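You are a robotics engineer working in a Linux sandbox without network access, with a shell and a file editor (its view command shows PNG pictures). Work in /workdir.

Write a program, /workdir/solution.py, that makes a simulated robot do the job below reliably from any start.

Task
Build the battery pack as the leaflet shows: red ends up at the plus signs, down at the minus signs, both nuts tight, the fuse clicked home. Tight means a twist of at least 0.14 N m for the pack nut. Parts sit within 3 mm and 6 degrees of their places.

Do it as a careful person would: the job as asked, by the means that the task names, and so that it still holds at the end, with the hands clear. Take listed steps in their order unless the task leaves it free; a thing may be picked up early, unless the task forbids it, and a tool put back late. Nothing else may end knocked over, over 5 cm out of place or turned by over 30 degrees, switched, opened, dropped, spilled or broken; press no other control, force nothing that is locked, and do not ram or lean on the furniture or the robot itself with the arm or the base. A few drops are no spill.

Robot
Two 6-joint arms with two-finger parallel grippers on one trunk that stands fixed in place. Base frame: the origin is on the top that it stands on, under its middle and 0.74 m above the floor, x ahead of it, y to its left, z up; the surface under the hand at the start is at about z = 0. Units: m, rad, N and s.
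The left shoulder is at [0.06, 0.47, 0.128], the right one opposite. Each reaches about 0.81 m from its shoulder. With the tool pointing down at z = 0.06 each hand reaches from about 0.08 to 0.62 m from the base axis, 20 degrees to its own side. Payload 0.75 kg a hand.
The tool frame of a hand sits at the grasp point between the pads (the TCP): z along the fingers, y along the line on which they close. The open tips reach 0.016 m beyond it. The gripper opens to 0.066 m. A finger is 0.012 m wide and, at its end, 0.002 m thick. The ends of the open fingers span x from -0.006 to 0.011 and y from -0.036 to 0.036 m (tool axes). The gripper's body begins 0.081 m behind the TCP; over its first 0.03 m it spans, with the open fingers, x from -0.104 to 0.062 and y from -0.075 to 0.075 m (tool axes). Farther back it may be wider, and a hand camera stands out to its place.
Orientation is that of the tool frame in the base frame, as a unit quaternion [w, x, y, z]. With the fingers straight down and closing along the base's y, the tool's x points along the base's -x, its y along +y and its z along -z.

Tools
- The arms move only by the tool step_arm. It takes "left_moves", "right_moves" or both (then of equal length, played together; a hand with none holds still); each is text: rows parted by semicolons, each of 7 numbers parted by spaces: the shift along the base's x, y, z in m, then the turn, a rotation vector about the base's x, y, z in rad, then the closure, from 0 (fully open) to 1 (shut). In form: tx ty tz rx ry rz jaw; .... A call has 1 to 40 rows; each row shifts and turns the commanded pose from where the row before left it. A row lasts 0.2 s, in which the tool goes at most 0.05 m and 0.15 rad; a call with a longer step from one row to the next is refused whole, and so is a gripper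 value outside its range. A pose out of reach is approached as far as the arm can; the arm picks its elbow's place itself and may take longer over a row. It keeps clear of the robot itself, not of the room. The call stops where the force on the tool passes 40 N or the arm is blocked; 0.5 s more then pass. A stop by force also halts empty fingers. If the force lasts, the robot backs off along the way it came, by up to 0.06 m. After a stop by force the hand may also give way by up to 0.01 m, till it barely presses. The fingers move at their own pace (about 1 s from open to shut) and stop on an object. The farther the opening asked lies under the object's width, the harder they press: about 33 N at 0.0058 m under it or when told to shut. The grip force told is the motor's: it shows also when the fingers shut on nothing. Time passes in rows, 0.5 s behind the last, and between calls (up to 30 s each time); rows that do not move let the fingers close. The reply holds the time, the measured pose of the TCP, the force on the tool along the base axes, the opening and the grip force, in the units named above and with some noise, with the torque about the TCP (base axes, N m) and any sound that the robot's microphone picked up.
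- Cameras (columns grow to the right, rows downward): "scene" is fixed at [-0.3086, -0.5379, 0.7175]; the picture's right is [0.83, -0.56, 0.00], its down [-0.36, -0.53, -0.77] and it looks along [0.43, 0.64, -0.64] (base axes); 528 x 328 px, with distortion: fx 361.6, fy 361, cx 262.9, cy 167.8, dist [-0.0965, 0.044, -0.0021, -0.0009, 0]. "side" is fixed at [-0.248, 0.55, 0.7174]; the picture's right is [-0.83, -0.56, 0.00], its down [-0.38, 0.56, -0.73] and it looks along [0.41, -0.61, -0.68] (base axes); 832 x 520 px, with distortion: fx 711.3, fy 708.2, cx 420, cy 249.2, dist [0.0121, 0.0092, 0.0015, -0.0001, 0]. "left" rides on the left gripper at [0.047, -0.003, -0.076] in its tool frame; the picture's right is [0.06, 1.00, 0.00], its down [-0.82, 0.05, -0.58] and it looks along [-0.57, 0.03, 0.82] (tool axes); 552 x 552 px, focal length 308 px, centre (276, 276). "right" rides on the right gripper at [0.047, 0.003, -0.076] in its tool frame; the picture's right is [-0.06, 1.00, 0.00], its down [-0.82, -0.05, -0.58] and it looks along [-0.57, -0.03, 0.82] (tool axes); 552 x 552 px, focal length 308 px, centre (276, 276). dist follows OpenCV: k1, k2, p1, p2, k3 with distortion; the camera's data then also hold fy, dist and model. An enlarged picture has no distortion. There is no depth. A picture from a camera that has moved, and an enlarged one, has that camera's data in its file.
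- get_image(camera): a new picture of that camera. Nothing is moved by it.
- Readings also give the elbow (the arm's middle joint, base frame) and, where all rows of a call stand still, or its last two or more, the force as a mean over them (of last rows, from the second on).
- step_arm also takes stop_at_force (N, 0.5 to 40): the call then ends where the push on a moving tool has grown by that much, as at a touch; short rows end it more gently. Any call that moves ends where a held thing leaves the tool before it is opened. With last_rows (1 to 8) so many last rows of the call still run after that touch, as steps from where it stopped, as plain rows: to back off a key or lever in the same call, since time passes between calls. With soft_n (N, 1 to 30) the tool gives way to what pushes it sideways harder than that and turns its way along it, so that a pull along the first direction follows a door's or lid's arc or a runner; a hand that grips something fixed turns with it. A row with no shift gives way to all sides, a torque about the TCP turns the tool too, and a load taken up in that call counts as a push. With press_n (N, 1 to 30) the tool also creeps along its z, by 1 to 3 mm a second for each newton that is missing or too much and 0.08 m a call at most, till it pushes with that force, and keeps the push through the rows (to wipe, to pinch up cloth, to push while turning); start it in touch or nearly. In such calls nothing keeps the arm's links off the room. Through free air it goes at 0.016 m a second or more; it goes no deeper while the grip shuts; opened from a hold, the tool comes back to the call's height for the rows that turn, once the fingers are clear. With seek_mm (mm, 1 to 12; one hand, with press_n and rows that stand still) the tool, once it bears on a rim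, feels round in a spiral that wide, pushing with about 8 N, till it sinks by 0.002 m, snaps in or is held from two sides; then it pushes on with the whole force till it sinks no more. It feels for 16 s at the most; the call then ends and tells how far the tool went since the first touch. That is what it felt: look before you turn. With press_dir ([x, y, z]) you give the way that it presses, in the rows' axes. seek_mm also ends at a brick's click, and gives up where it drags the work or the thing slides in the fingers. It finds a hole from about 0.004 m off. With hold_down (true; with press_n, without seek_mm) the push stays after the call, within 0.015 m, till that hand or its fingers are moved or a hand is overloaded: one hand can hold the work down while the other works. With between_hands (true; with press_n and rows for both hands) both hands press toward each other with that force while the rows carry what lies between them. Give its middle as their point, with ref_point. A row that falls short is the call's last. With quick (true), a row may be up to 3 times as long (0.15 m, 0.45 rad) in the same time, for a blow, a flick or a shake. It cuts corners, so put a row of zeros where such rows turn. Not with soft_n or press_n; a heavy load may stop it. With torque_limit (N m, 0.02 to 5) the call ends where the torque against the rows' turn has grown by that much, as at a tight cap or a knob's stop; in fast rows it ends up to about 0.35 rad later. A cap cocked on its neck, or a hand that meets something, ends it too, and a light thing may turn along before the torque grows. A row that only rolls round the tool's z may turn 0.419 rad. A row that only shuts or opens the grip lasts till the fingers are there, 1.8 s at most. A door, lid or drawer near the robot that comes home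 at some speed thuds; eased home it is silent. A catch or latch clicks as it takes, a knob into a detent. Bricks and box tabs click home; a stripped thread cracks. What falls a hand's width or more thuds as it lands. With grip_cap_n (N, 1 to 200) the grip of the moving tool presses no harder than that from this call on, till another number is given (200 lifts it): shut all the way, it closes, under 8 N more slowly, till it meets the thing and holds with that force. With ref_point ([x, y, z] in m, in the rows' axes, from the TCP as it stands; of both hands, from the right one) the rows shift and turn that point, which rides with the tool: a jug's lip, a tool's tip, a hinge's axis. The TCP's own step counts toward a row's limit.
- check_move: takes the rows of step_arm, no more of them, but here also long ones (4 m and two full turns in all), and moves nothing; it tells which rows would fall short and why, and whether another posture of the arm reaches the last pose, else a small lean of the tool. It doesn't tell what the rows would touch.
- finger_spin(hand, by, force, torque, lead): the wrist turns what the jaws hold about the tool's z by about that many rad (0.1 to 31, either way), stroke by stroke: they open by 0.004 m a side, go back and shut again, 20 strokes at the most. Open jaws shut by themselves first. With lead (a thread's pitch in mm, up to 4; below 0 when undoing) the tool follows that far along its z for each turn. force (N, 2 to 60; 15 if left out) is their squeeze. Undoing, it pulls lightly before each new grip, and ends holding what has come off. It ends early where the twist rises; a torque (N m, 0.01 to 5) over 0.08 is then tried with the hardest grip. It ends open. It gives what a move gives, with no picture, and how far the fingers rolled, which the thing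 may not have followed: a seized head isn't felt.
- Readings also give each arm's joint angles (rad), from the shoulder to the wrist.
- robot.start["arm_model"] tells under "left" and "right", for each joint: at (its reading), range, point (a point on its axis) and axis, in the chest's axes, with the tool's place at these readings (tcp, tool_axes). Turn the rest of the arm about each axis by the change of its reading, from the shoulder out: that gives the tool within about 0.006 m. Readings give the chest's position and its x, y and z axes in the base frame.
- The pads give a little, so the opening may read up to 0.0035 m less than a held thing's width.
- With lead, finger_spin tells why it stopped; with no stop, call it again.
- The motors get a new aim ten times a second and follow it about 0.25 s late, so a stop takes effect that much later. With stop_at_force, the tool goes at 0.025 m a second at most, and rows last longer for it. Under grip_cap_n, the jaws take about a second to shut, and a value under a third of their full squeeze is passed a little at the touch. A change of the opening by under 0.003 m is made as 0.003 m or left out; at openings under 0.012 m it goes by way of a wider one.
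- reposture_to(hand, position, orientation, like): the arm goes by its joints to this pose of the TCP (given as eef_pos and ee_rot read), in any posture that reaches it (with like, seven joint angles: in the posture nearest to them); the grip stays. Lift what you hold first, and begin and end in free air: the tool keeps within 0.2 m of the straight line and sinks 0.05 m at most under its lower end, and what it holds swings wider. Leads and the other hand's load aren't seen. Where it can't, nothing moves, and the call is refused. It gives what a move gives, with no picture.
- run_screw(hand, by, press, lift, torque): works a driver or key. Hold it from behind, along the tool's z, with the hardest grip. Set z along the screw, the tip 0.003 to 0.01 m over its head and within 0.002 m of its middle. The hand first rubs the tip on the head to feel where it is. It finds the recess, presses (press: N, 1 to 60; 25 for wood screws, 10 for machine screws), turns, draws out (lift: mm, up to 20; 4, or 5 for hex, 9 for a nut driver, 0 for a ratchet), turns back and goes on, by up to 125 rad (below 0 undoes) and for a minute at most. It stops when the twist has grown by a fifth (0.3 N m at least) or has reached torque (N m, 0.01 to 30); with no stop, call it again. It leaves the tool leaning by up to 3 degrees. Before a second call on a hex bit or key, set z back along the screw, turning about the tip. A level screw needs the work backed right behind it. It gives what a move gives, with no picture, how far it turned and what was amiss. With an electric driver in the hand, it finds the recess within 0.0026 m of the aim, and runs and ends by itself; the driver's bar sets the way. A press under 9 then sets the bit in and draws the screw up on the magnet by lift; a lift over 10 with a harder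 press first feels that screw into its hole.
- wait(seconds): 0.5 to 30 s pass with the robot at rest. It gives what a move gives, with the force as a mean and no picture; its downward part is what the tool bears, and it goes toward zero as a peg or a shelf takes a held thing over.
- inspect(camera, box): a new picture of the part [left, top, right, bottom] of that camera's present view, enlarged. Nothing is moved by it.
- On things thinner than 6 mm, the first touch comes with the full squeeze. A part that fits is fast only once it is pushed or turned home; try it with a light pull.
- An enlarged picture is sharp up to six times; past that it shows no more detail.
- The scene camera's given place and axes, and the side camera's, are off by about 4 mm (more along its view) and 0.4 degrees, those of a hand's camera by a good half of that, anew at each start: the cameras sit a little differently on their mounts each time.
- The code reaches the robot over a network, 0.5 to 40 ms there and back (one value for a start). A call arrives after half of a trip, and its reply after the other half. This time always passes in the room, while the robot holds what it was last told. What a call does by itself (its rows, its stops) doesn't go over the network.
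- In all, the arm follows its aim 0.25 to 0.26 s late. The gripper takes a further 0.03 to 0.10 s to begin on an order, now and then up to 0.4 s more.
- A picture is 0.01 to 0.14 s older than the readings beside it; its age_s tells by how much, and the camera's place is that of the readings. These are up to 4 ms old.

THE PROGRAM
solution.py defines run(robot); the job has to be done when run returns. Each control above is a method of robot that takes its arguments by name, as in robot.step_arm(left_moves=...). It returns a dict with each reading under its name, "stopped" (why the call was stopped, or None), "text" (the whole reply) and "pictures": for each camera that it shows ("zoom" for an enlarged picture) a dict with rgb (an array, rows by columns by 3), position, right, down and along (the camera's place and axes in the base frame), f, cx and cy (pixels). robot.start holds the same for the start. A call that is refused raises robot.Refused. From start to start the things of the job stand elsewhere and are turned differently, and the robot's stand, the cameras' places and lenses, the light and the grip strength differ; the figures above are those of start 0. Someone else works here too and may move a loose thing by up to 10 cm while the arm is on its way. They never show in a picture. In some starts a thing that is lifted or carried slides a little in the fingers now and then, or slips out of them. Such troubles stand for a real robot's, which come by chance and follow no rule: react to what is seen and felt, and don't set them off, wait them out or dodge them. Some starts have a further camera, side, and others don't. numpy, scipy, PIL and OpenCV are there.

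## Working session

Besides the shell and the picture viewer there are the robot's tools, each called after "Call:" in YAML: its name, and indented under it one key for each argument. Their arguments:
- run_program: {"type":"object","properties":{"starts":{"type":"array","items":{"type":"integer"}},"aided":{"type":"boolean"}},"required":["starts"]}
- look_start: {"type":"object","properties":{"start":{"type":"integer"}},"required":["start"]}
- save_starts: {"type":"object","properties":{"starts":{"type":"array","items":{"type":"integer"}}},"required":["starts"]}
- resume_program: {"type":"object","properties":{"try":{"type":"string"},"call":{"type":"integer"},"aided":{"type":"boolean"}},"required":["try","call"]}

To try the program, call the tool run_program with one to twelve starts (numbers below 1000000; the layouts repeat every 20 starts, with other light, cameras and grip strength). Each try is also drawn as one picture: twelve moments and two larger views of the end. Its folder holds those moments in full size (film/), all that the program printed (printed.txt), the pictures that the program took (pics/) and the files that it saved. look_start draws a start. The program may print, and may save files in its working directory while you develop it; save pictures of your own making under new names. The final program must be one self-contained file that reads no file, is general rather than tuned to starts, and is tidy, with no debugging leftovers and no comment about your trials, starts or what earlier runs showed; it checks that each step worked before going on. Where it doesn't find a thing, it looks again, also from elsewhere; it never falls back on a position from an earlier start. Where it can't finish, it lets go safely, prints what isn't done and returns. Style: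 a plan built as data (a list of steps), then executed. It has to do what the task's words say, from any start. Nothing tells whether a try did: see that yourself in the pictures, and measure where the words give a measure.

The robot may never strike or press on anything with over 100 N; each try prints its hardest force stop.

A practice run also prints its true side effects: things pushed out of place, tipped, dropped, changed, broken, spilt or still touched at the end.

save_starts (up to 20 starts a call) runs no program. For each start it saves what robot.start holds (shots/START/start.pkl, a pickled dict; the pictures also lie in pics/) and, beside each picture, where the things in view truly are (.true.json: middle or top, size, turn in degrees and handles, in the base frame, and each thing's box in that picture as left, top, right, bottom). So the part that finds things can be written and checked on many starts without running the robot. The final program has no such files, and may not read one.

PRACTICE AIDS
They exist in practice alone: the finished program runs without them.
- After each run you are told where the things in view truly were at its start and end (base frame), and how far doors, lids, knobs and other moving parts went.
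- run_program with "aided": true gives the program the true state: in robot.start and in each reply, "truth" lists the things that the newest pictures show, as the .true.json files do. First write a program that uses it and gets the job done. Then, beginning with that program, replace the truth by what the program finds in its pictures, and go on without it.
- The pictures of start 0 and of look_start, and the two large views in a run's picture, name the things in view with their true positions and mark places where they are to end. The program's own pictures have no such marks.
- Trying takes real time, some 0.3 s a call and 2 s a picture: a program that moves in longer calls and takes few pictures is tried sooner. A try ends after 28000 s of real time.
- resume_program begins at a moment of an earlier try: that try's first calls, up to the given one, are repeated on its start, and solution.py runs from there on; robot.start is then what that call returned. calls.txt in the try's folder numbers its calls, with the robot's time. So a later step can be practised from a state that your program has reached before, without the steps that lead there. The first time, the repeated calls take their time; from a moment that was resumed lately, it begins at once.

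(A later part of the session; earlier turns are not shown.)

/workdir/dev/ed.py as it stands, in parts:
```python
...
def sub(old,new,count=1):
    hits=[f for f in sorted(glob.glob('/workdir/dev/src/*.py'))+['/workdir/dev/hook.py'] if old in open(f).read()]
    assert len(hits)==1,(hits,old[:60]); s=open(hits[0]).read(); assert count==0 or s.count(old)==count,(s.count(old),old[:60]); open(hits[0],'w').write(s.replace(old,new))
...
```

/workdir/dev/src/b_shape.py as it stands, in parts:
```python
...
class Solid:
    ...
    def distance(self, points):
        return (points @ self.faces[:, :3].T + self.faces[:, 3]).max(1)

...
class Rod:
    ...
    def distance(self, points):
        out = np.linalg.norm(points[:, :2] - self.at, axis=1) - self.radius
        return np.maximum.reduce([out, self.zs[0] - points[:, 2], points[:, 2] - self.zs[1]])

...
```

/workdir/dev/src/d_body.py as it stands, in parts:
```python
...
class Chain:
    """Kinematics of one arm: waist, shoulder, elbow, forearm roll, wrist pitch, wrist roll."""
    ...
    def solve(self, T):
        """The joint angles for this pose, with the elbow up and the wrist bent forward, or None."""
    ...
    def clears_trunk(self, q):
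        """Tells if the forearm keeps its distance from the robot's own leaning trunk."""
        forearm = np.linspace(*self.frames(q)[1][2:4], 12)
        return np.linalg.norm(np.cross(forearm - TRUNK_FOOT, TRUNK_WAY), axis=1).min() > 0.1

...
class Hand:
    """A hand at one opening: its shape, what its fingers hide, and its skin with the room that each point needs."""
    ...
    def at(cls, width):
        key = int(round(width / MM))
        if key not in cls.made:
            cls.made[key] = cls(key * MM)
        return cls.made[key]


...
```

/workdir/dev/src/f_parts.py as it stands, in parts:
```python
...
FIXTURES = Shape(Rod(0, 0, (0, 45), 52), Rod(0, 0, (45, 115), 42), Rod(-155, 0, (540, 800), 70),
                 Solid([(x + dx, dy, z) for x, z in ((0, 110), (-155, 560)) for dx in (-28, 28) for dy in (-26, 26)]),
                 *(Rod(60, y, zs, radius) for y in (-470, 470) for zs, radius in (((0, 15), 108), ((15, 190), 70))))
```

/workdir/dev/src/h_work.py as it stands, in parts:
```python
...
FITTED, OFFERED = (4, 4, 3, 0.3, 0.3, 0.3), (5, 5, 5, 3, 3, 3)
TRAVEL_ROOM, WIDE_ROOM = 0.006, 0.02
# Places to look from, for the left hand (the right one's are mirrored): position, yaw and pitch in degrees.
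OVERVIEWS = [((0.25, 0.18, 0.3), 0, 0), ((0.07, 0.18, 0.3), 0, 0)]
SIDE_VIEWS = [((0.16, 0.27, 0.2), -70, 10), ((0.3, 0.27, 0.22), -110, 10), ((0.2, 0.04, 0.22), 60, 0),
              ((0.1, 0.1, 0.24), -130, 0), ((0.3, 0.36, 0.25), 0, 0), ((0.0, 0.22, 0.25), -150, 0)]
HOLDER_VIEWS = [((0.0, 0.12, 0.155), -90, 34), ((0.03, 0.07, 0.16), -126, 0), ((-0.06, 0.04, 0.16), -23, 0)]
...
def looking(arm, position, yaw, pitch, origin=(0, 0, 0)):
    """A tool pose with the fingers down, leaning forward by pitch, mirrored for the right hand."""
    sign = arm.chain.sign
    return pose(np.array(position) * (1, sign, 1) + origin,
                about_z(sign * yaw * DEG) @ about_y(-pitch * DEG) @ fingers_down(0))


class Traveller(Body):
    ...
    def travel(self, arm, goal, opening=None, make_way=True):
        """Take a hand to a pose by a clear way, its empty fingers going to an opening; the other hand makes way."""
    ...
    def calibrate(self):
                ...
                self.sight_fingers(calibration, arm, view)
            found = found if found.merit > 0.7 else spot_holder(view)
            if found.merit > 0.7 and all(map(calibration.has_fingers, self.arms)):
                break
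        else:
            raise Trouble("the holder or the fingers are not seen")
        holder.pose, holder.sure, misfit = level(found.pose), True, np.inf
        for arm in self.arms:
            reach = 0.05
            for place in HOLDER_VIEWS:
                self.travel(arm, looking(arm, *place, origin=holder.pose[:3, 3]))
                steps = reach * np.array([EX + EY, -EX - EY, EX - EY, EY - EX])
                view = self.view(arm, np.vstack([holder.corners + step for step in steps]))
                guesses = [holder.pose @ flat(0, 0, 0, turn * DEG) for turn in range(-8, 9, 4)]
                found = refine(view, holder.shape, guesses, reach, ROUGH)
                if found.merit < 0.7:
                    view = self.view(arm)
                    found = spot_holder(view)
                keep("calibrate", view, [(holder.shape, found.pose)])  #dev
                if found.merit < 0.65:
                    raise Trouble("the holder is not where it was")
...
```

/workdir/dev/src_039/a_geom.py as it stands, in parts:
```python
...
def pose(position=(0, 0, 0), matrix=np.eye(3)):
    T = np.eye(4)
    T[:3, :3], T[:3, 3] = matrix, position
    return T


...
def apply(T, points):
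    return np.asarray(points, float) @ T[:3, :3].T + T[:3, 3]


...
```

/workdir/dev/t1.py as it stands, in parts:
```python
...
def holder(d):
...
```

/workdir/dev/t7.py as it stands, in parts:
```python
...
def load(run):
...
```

```bash
cd /workdir/dev; cat > t104.py <<'E'
from dv import *
class A: pass
for side in('left','right'):
    a=A(); a.chain=Chain(side)
    for name,places,o in(('over',OVERVIEWS,(0,0,0)),('side',SIDE_VIEWS,(0,0,0)),('rest',[((0.15, 0.28, 0.24), -40, 0)],(0,0,0)),('hold',HOLDER_VIEWS,(0.13,0,0)),('hold',HOLDER_VIEWS,(0.13,-0.08,0)),('hold',HOLDER_VIEWS,(0.2,0.08,0)),('hold',HOLDER_VIEWS,(0.1,0.05,0))):
        out=[]
        for p in places:
            T=looking(a,*p,origin=o); q=a.chain.solve(T)
            out.append(None if q is None else (a.chain.clears_trunk(q),round(1e3*min(s.distance(apply(T,Hand.at(.066).skin)).min() for s in FIXTURES.solids))))
        print(side,name,o,out)
E
python t104.py; python - <<'E'
import json,glob
for s in range(20):
    t=json.load(open(f'/workdir/shots/{s}/pics/000_scene.true.json')); t=t if isinstance(t,list) else t.get('things',t)
    print([ [round(1000*c) for c in x['centre'][:2]] for x in t if 'holder' in x['name']],end=' ')
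E
```

```text
left over (0, 0, 0) [(np.True_, 192), (np.True_, 90)]
left side (0, 0, 0) [(np.True_, 77), (np.True_, 154), (np.True_, 119), (np.True_, 54), (np.True_, 129), (np.True_, 109)]
left rest (0, 0, 0) [(np.True_, 101)]
left hold (0.13, 0, 0) [(np.True_, 83), (np.True_, 88), (np.True_, 20)]
left hold (0.13, -0.08, 0) [(np.True_, 51), (np.True_, 67), (np.True_, 16)]
left hold (0.2, 0.08, 0) [(np.True_, 98), (np.True_, 126), (np.True_, 82)]
left hold (0.1, 0.05, 0) [(np.True_, 95), (np.True_, 61), (np.True_, 6)]
right over (0, 0, 0) [(np.True_, 192), (np.True_, 90)]
right side (0, 0, 0) [(np.True_, 75), (np.True_, 154), (np.True_, 119), (np.True_, 54), (np.True_, 129), (np.True_, 109)]
right rest (0, 0, 0) [(np.True_, 101)]
right hold (0.13, 0, 0) [(np.True_, 83), (np.True_, 88), (np.True_, 20)]
right hold (0.13, -0.08, 0) [(np.True_, 81), (np.True_, 89), (np.True_, 35)]
right hold (0.2, 0.08, 0) [(np.True_, 103), (np.True_, 119), (np.True_, 82)]
right hold (0.1, 0.05, 0) [(np.True_, 43), (np.True_, 53), (np.True_, -12)]
[[125, 17]] [[230, 66]] [[198, -2]] [[188, -11]] [[257, 55]] [[285, 49]] [[231, 53]] [[275, 62]] [[155, -18]] [[276, 50]] [[303, 8]] [[292, -16]] [[251, 17]] [[323, 61]] [[226, 84]] [[272, 21]] [[238, -2]] [[213, 14]] [[222, 46]] [[251, -65]] 
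```

```bash
cd /workdir/dev; python - <<'E'
from ed import *
sub('''            reach = 0.05
            for place in HOLDER_VIEWS:
                self.travel(arm, looking(arm, *place, origin=holder.pose[:3, 3]))
''','''            reach = 0.05
            for place in HOLDER_VIEWS:
                x, y = holder.pose[:2, 3]
                self.travel(arm, looking(arm, *place, origin=(max(x, CLEAR_OF_TRUNK), y, 0)))
''')
sub('TRAVEL_ROOM, WIDE_ROOM = 0.006, 0.02','TRAVEL_ROOM, WIDE_ROOM, CLEAR_OF_TRUNK = 0.006, 0.02, 0.14')
E
cat x_slip.py; echo -----; cat x_slip2.py; echo ----; cat build.py; cat src/e_arm.py
```

```text
# forced slips: each start lets one cell, one nut, the fuse and sometimes the plate or board fall once, soon after the lift
_pick0 = Handler.pick
def _pick(self, thing, arm, grasp):
    _pick0(self, thing, arm, grasp)
    todo = _LOG.setdefault('todo', None)
    if todo is None:
        rng = np.random.default_rng(int(abs(self.robot.start['left_eef_pos'][0]) * 1e6) + 5)
        todo = _LOG['todo'] = dict(rng=rng, cell=rng.integers(0, 6), nut=rng.integers(0, 2), fuse=0, plate=rng.integers(0, 3), board=rng.integers(0, 3))
    name = str(thing)
    if name in todo:
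        todo[name] -= 1
        if todo[name] == -1:
            rng = todo['rng']
            if rng.random() < 0.6:
                T = raised(arm.tool, rng.uniform(0.02, 0.09)); T[:2, 3] += rng.uniform(0, 0.6) * (self.holder.pose - T)[:2, 3]
                with contextlib.suppress(Blocked): self.travel(arm, T)
            trace('FORCED SLIP', name, thing.pose[:3, 3] / MM)
            arm.load = None; self.set_jaw(arm, min(OPENING, grasp.width + 0.012)); arm.load = thing; self.set_jaw(arm, 0)
Handler.pick = _pick
-----
# forced slips: the plate and the board each fall twice, somewhere along the way to their seat
_follow0, _pick0 = Body.follow, Handler.pick
def _todo(self):
    if 'todo' not in _LOG:
        _LOG['todo'] = dict(rng=np.random.default_rng(int(abs(self.robot.start['left_eef_pos'][0]) * 1e6) + 5), plate=2, board=2, count=0)
    return _LOG['todo']
def _pick(self, thing, arm, grasp):
    todo = _todo(self); todo['count'] = 0
    _pick0(self, thing, arm, grasp)
    if todo.get(str(thing), 0) > 0 and grasp.pose[2, 2] < 0:
        todo['count'] = int(todo['rng'].choice([1, 1, 2, 2, 2, 3]))
def _follow(self, routes, pace=FAST, free=True):
    todo = _todo(self)
    for arm, route in routes.items():
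        if arm.load and todo['count'] > 0:
            todo['count'] -= 1
            if todo['count'] == 0:
                thing, grasp = arm.load, arm.grasp; todo[str(thing)] -= 1
                stops = [(i, j) for i, path in enumerate(route) for j in range(1, len(path))]
                i, j = stops[int(len(stops) * todo['rng'].uniform(0.3, 0.999))]
                _follow0(self, {arm: list(route[:i]) + [list(route[i][:j + 1])]}, pace, free)
                trace('FORCED SLIP', str(thing), thing.pose[:3, 3] / MM, 'in holder', (inv(self.holder.pose) @ thing.pose)[:3, 3] / MM)
                arm.load = None; self.set_jaw(arm, min(OPENING, grasp.width + 0.012)); arm.load = thing
                self.straight(arm, raised(arm.tool, 0.02)); self.set_jaw(arm, 0)
    return _follow0(self, routes, pace, free)
Handler.pick, Body.follow = _pick, _follow
----
import glob,sys,re,os,pickle,base64
# build.py [extra.py ...] [final] [last=N] [from=RUN:STEP]
here=os.path.dirname(os.path.abspath(__file__))
final='final' in sys.argv; opt=dict(a.split('=') for a in sys.argv[1:] if '=' in a)
parts=[open(f).read().strip('\n') for f in sorted(glob.glob(here+'/src/*.py'))]+[open(here+'/'+f).read() for f in sys.argv[1:] if f.endswith('.py')]
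s='\n\n\n'.join(parts)+'\n'
if final: s=''.join(l for l in s.splitlines(True) if not l.rstrip().endswith('#dev'))
else:
    R=None
    if 'from' in opt:
        R=[]
        for one in opt['from'].split(','):
            run,step,*call=one.split(':'); d=sorted(glob.glob(here+'/../runs/'+run+'*'))[0]; L=pickle.load(open(d+'/log.pkl','rb')); n,data=L['states'][int(step)]
            n=int(call[0]) if call else n; k=n-(L['n']-len(L['calls'])); t=[c['reply']['time'] for c in L['calls'][:k] if 'time' in c['reply']][-1]
            R.append((n,base64.b64encode(data).decode(),bool(call),t)); print('resume',os.path.basename(d),'call',n,'time',t)
    s+=open(here+'/hook.py').read()+f"LAST={opt.get('last')}\nRESUME={R!r}\n"
compile(s,'solution.py','exec'); open(here+'/../solution.py','w').write(s); print(len(s.splitlines()),'lines')
# ---------------------------------------------------------------- moving the arms

FAST, STEADY, SLOW = (0.036, 0.13), (0.016, 0.08), (0.004, 0.03)
STILL = np.array([0.015, 0.02, 0.03, 0.04, 0.04, 0.08]) * DEG
# A joint trails its aim by its friction, which grows with the weight that it bears, and sags under that weight.
FRICTION = np.array([0.11, 0.6, 0.58, 0.09, 0.21, 0.17]) * DEG
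FRICTION_BY_WEIGHT = np.array([0, 0.095, -0.065, -0.052, 0.188, 0]) * DEG
SAG = np.array([0, -0.252, -0.115, -0.822, -0.4, 0]) * DEG
STIFFNESS = np.array([43, 265, 227, 10.4, 37, 10.4])
JOINT_SCATTER, AIM_SCATTER = np.full(6, 0.07 * DEG), np.r_[np.array([0.5, 0.5, 1.0]) * MM, [0.1 * DEG] * 3]
# A move that ends farther off than this (in variances) puts the known aim in doubt.
SURPRISING = 30


class Trouble(Exception):
    """Something did not go as planned."""


class Blocked(Trouble):
    """An arm has no way to where it is wanted."""


def told_camera(picture):
    axes = np.array([picture[name] for name in ("right", "down", "along")]).T
    return pose(picture["position"], Rotation.from_matrix(axes).as_matrix())


class Arm:
    """One arm. Its joints trail their aims, so each aim leads its joint; a Kalman filter keeps track of the aim."""

    def __init__(self, robot, side):
        self.side, self.chain = side, Chain(side)
        self.offsets, self.mount, self.jaw = np.zeros(6), MOUNTS[side], 0.0
        self.load, self.grasp, self.grip = None, None, np.eye(4)
        lens = robot.start["pictures"][side]
        self.focus, self.centre, self.size = lens["f"], (lens["cx"], lens["cy"]), np.array(lens["rgb"].shape[1::-1])
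        self.note(robot.start)
        self.told_mount = inv(self.chain.tool(self.read)) @ told_camera(lens)
        self.resync()

    def note(self, reply):
        w, x, y, z = reply[self.side + "_ee_rot"]
        self.read, self.width = np.array(reply[self.side + "_joint angles"])[JOINTS], reply[self.side + "_gripper_width"]
        self.locate(pose(reply[self.side + "_eef_pos"], Rotation.from_quat([x, y, z, w]).as_matrix()))

    def locate(self, told):
        """Refine the joints' readings by the tool's pose, which is told more finely."""
        trust = np.repeat([10.0, 0.7], 3)
        slopes = trust[:, None] * self.chain.jacobian(self.read)
        error = trust * gap_between(self.chain.tool(self.read), told)
        self.read = self.read + np.linalg.solve(slopes.T @ slopes + np.eye(6), slopes.T @ error)
        if self.load:
            self.load.pose = self.tool @ self.grip

    def resync(self):
        """Take it that the aim just holds the arm where it stands, as it does after a call that the robot steered."""
        self.bias, self.ways = np.zeros(6), np.zeros(6)
        self.aimed = self.read + self.lead(self.joints, self.ways)
        self.aim = self.chain.tool(self.aimed)
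        self.doubt = np.diag(np.r_[within((1.5, 1.5, 4), (0.5, 0.5, 0.5)), JOINT_SCATTER] ** 2)

    @property
    def joints(self):
        return self.read + self.offsets

    @property
    def tool(self):
        return self.chain.tool(self.joints)

    @property
    def camera(self):
        return self.tool @ self.mount

    @property
    def rolled(self):
        """The wrist's roll, counted in the way that tightens a nut."""
        return -self.chain.sign * self.read[5]

    def outlook(self, tool, cover):
        """A blank picture from this hand's camera at a tool pose, which tells what would be in sight."""
        blank = dict(rgb=np.zeros((*self.size[::-1], 1)), f=self.focus, cx=self.centre[0], cy=self.centre[1])
        return View(blank, tool @ self.mount, [(Hand.at(self.width).cover, tool), *cover])

    def lead(self, q, ways):
        """How far the aims have to be ahead of joints that move in these ways."""
        weight = self.chain.gravity(q)
        return self.bias + SAG * weight + ways * (FRICTION + FRICTION_BY_WEIGHT * np.abs(weight))

    def line(self, goal, start=None):
        """Joint angles along the straight way to a pose, or None where it is out of reach."""
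        path = [self.joints if start is None else start]
        here = self.chain.tool(path[0])
        way = gap_between(here, goal)
        count = int(max(norm(way[:3]) / 0.01, norm(way[3:]) / 0.08)) + 1
        for share in np.arange(1, count + 1) / count:
            q = self.chain.solve(between(here, goal, share))
            if q is None or np.abs(q - path[-1]).max() > 0.6:
                return None
            path.append(q)
        return path

    def rise(self, start, height):
        """Joint angles along the way up to a height: straight up or, at the end of the reach, by the shoulder alone."""
        tool = self.chain.tool(start)
        lift = max(0.0, height - tool[2, 3])
        swung = start - (0, lift / norm((tool[:3, 3] - self.chain.shoulder)[:2]), 0, 0, 0, 0)
        return self.line(shifted(tool, lift * EZ), start) or self.sweep(swung, start)

    def sweep(self, goal, start=None):
        """Joint angles along the way to other joint angles."""
        start = self.joints if start is None else start
        return list(np.linspace(start, goal, int(np.abs(goal - start).max() / 0.05) + 2))

    def aims_for(self, path, pace):
        """One aim for each row, easing in and out, and the way in which each joint moves last."""
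        path, tools = np.array(path), [self.chain.tool(q) for q in path]
        steps = [gap_between(a, b) for a, b in zip(tools, tools[1:])]
        rows = np.r_[0, np.cumsum([max(norm(s[:3]) / pace[0], norm(s[3:]) / pace[1], 1e-9) for s in steps])]
        speeds = np.r_[0.5, np.ones(int(np.ceil(rows[-1] - 1.2))), 0.5, 0.2] if rows[-1] > 0.7 else np.array([2.0, 1.0])
        marks = np.r_[0, np.cumsum(speeds)] * rows[-1] / speeds.sum()
        stops = np.stack([np.interp(marks, rows, column) for column in path.T], axis=1)
        ways = np.sign(np.diff(stops, axis=0)) * (np.ptp(stops, axis=0) > STILL)
        return [q - self.offsets + self.lead(q, way) for q, way in zip(stops[1:], ways)], ways[-1]

    def rows_for(self, aims):
        rows = []
        for q in aims:
            goal = self.chain.tool(q)
            way = gap_between(self.aim, goal)
            for left in range(int(max(norm(way[:3]) / 0.048, norm(way[3:]) / 0.145)) + 1, 0, -1):
                step = np.round(gap_between(self.aim, goal) / left, 4)
                self.aim = pose(self.aim[:3, 3] + step[:3], rot(step[3:]) @ self.aim[:3, :3])
                rows.append(step)
            self.aimed = q
        return rows

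    def scatter(self):
        """The covariance of where the joints come to rest."""
        slopes = np.linalg.inv(self.chain.jacobian(self.aimed)) * AIM_SCATTER
        return slopes @ slopes.T + np.diag(JOINT_SCATTER ** 2)

    def learn(self, before, ways):
        """Correct what is known of the aim, and of each joint's own bias, by where a move in free air has ended."""
        fading, used = np.exp(-norm(self.read - before) / 0.4 - 0.05), ways * (self.read - before) > 0.04 * DEG
        keeps, fresh = np.r_[np.ones(6), [fading] * 6], np.r_[np.zeros(6), (1 - fading ** 2) * JOINT_SCATTER ** 2]
        self.bias, self.doubt = fading * self.bias, np.outer(keeps, keeps) * self.doubt + np.diag(fresh)
        to_base = np.block([[np.eye(3), np.zeros((3, 3))], [np.zeros((3, 3)), self.aim[:3, :3]]])
        slopes = np.hstack([np.linalg.solve(self.chain.jacobian(self.aimed), to_base), -np.eye(6)])[used]
        miss, scatter = (self.read + self.lead(self.joints, ways) - self.aimed)[used], self.scatter()[np.ix_(used, used)]
        if miss @ np.linalg.solve(slopes @ self.doubt @ slopes.T + scatter, miss) > SURPRISING:
            self.doubt[:6, :6] += np.diag(within((1, 1, 1.6), (0.2, 0.2, 0.2)) ** 2)
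        gain = self.doubt @ slopes.T @ np.linalg.inv(slopes @ self.doubt @ slopes.T + scatter)
        step = gain @ miss
        log_lag(self, before, ways)  #dev
        self.doubt -= gain @ slopes @ self.doubt
        self.aim = pose(self.aim[:3, 3] + step[:3], self.aim[:3, :3] @ rot(step[3:6]))
        self.bias += step[6:]

    def correction(self, goal, point, slack):
        """The step that brings a point of the tool to its place, with few joints moving and fewer turning round."""
        error = gap_between(self.tool @ pose(point), goal @ pose(point)) / slack
        slopes, scatter = self.chain.jacobian(self.joints, point) / slack[:, None], self.scatter()
        best = (np.inf, None)
        for used in map(np.array, itertools.product((0.0, 1.0), repeat=6)):
            some = slopes * used
            step = np.linalg.solve(some.T @ some + 25 * np.eye(6), some.T @ error)
            turning = np.diag((step * self.ways <= 0) * (0.15 * FRICTION) ** 2)
            cost = np.sum((error - some @ step) ** 2) + 0.6 * np.trace(some @ (scatter + turning) @ some.T)
            best = min(best, (cost, step), key=lambda pair: pair[0])
        return best[1]


class Body:
    """Both arms, and the calls that move them."""

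    def __init__(self, robot):
        self.robot, self.reply, self.clicked = robot, robot.start, False
        self.left, self.right = self.arms = Arm(robot, "left"), Arm(robot, "right")

    def other(self, arm):
        return self.right if arm is self.left else self.left

    def call(self, control, **arguments):
        try:
            self.reply = getattr(self.robot, control)(**arguments)
        except self.robot.Refused as refusal:
            raise Trouble(f"{control} was refused: {refusal}") from refusal
        for arm in self.arms:
            arm.note(self.reply)
        self.clicked = self.clicked or any(sound in self.reply["text"] for sound in ("snap", "click"))
        return self.reply

    def play(self, rows, **options):
        """Play rows (by arm) together; tells why they were stopped, if they were."""
        count = max(len(some) for some in rows.values())
        for first in range(0, count, 40):
            texts = {}
            for arm, some in rows.items():
                some = (list(some) + [np.zeros(6)] * count)[first:min(count, first + 40)]
                texts[arm.side + "_moves"] = ";".join(" ".join(f"{x:.4f}" for x in (*row, arm.jaw)) for row in some)
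            reply = self.call("step_arm", **texts, **options)
            stopped = reply["stopped"] or "out of reach" * ("out of reach" in reply["text"])
            for arm in rows if stopped else ():
                arm.resync()
            for arm in self.arms:
                if arm.load and (arm.width < 0.0015 or arm in rows and "left the tool" in stopped):
                    self.lose(arm)
            if stopped:
                return stopped
        return None

    def lose(self, arm):
        thing, arm.load = arm.load, None
        thing.sure = self.other(arm).load is thing
        if not thing.sure:
            thing.pose, thing.fallen = shifted(thing.pose, -thing.corners[:, 2].min() * EZ), thing.kind in LOOSE
        raise Trouble(f"the {thing} slipped out of the fingers")

    def follow(self, routes, pace=FAST, free=True):
        """Move arms along routes (paths of joint angles, one after another); free: they touch nothing at the end."""
        rows, ends = {}, {}
        for arm, route in routes.items():
            plans = [arm.aims_for(path, pace) for path in route]
            rows[arm] = arm.rows_for([aim for aims, _ in plans for aim in aims]) + [np.zeros(6)] * (2 if pace is FAST else 1)
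            ends[arm] = route[-1][0] - arm.offsets, plans[-1][1]
            arm.ways = np.where(plans[-1][1], plans[-1][1], arm.ways)
        stopped = self.play(rows)
        if stopped:
            raise (Blocked if stopped == "out of reach" else Trouble)(f"a move was stopped: {stopped}")
        for arm in routes if free else ():
            arm.learn(*ends[arm])

    def straight(self, arm, goal, pace=STEADY, free=True):
        path = arm.line(goal)
        if path is None:
            raise Blocked(f"the {arm.side} arm does not reach")
        self.follow({arm: [path]}, pace, free)

    def steer(self, arm, goal, point, slack, free=True):
        """One short step toward a pose; tells the shift and turn that a point of the tool then still lacks."""
        self.follow({arm: [[arm.joints, arm.joints + arm.correction(goal, point, slack)]]}, STEADY, free)
        error = gap_between(arm.tool @ pose(point), goal @ pose(point))
        trace("     steer", error * np.repeat([1e3, 57.3], 3))  #dev
        return error

    def settle(self, arm, goal, point, slack, tries):
        """Correct the pose in free air till a point of the tool is at its place, within slack."""
        error = gap_between(arm.tool @ pose(point), goal @ pose(point))
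        for _ in range(tries):
            if norm(error / slack) < 1.25:
                break
            error = self.steer(arm, goal, point, slack)
            if norm(error[:3]) > 0.007:
                raise Trouble(f"the {arm.side} hand is held up")

    def set_jaw(self, arm, width):
        self.roll(arm, width, 0)

    def roll(self, arm, width, angle, step=0.4, **options):
        """Bring the jaws to a width, then turn the hand about its own axis; tells why that was stopped, if it was."""
        arm.jaw, count = float(np.clip(1 - width / OPENING, 0, 1)), int(np.ceil(abs(angle) / step))
        row = np.r_[0, 0, 0, np.round(arm.aim[:3, 2] * angle / max(count, 1), 4)]
        arm.aim = pose(arm.aim[:3, 3], rot(row[3:] * count) @ arm.aim[:3, :3])
        arm.aimed = arm.aimed - np.r_[np.zeros(5), arm.chain.sign * angle]
        return self.play({arm: [np.zeros(6)] + [row] * count + [np.zeros(6)] * bool(count)}, **options)

    def press(self, arm, forces):
        """Push straight down with each force (N) in turn till a click has been heard, then ease off."""
        give = -arm.chain.jacobian(arm.joints, (0, 0, TIP))[2] / STIFFNESS
        start = arm.read + arm.lead(arm.joints, np.zeros(6))
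        for force in forces:
            stopped = self.play({arm: arm.rows_for(np.linspace(arm.aimed, start + force * give, 3)[1:]) + [np.zeros(6)] * 3})
            say(self, arm, "press", force, stopped)  #dev
            if stopped or self.clicked or norm(self.reply[arm.side + "_force"]) > 38:
                break
        eased = arm.read + arm.lead(arm.joints, np.zeros(6)) + 6 * give
        self.play({arm: arm.rows_for(np.linspace(arm.aimed, eased, 4)[1:]) + [np.zeros(6)] * 2})
        say(self, arm, "eased")  #dev

    def view(self, arm, points=None):
        """A picture from a hand's camera, enlarged to hold the given points."""
        box = None
        if points is not None:
            local = apply(inv(arm.camera), points)
            depth = np.maximum(local[:, 2:], 0.01)
            pixels = np.clip(arm.centre + arm.focus * local[:, :2] / depth, 0, arm.size)
            least = max(arm.size.min() / 4, 0.085 * arm.focus / depth.mean())
            side = int(min(max(1.15 * np.ptp(pixels, axis=0).max() + 20, least), arm.size.min()))
            corner = np.clip((pixels.min(0) + pixels.max(0) - side) / 2, 0, arm.size - side).astype(int)
            if side < 0.85 * arm.size.min():
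                box = [int(x) for x in (*corner, *(corner + side))]
        if box:
            picture = self.robot.inspect(camera=arm.side, box=box)["pictures"]["zoom"]
        else:
            picture = self.robot.get_image(camera=arm.side)["pictures"][arm.side]
        arm.locate(told_camera(picture) @ inv(arm.told_mount))
        return View(picture, arm.camera, [(Hand.at(each.width).cover if each is arm else Hand.at(each.width).shape,
                                           each.tool) for each in self.arms])


class Calibration:
    """Finds the arms' joint offsets and camera mounts from sightings of the fingers and of one standing thing."""

    SPREAD = np.r_[np.tile(np.r_[np.array([0.7, 0.7, 0.7, 4, 4, 4]) * DEG, [2.5 * MM] * 3, [0.25 * DEG] * 3], 2), 1, 1, 1]
    FLOOR = np.diag(np.square([0.15 * MM] * 3 + [0.12 * DEG] * 3))

    def __init__(self, arms):
        self.arms, self.fingers, self.sightings = arms, [], []
        self.values = np.zeros(27)
        self.set_arms()

    @property
    def thing(self):
        return flat(*self.values[24:26], 0, self.values[26])

    def weight(self, found):
        return np.linalg.inv(4 * np.linalg.inv(found.information + 1e-3 * np.eye(6)) + self.FLOOR)

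    def has_fingers(self, arm):
        return any(sighting[0] is arm for sighting in self.fingers)

    def add_fingers(self, arm, view, found):
        self.fingers.append((arm, None, inv(view.camera) @ found.pose, self.weight(found)))

    def add(self, arm, view, found):
        if not self.sightings:
            self.values[24:] = *found.pose[:2, 3], yaw_of(found.pose)
        self.sightings.append((arm, arm.read, inv(view.camera) @ found.pose, self.weight(found)))

    def solve(self):
        """Fit all sightings and set the arms; tells the worst misfit, in standard deviations."""
        for turn in range(10):
            prior = np.r_[self.values[:24], 0, 0, 0]
            stiffness, pull, worst = np.diag(self.SPREAD ** -2), -prior / self.SPREAD ** 2, 0
            for arm, read, seen, weight in self.fingers + self.sightings:
                first, slopes = 12 * self.arms.index(arm), np.zeros((6, 27))
                expected = inv(MOUNTS[arm.side] @ nudge(self.values[first + 6:first + 12]))
                if read is not None:
                    tool, points, axes = arm.chain.frames(read + self.values[first:first + 6])
                    expected = expected @ inv(tool) @ self.thing
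                    slopes[:, first:first + 6] = -twists(self.thing, points, axes)
                    slopes[:3, 24:26], slopes[5, 26] = self.thing[:2, :3].T, 1
                slopes[:, first + 6:first + 12] = -carried(expected)
                error = six_of(inv(expected) @ seen)
                worst = max(worst, np.sqrt(error @ weight @ error))
                weight = weight / (1 + (error @ weight @ error) / 9 * (turn > 3))
                stiffness += slopes.T @ weight @ slopes
                pull += slopes.T @ weight @ error
            self.values += np.linalg.solve(stiffness, pull)
        self.set_arms()
        return worst

    def set_arms(self):
        for arm, values in zip(self.arms, self.values[:24].reshape(2, 12)):
            arm.offsets, arm.mount = values[:6].copy(), MOUNTS[arm.side] @ nudge(values[6:])
```

```bash
cd /workdir/dev; python build.py x_slip.py
```

```text
2507 lines
```

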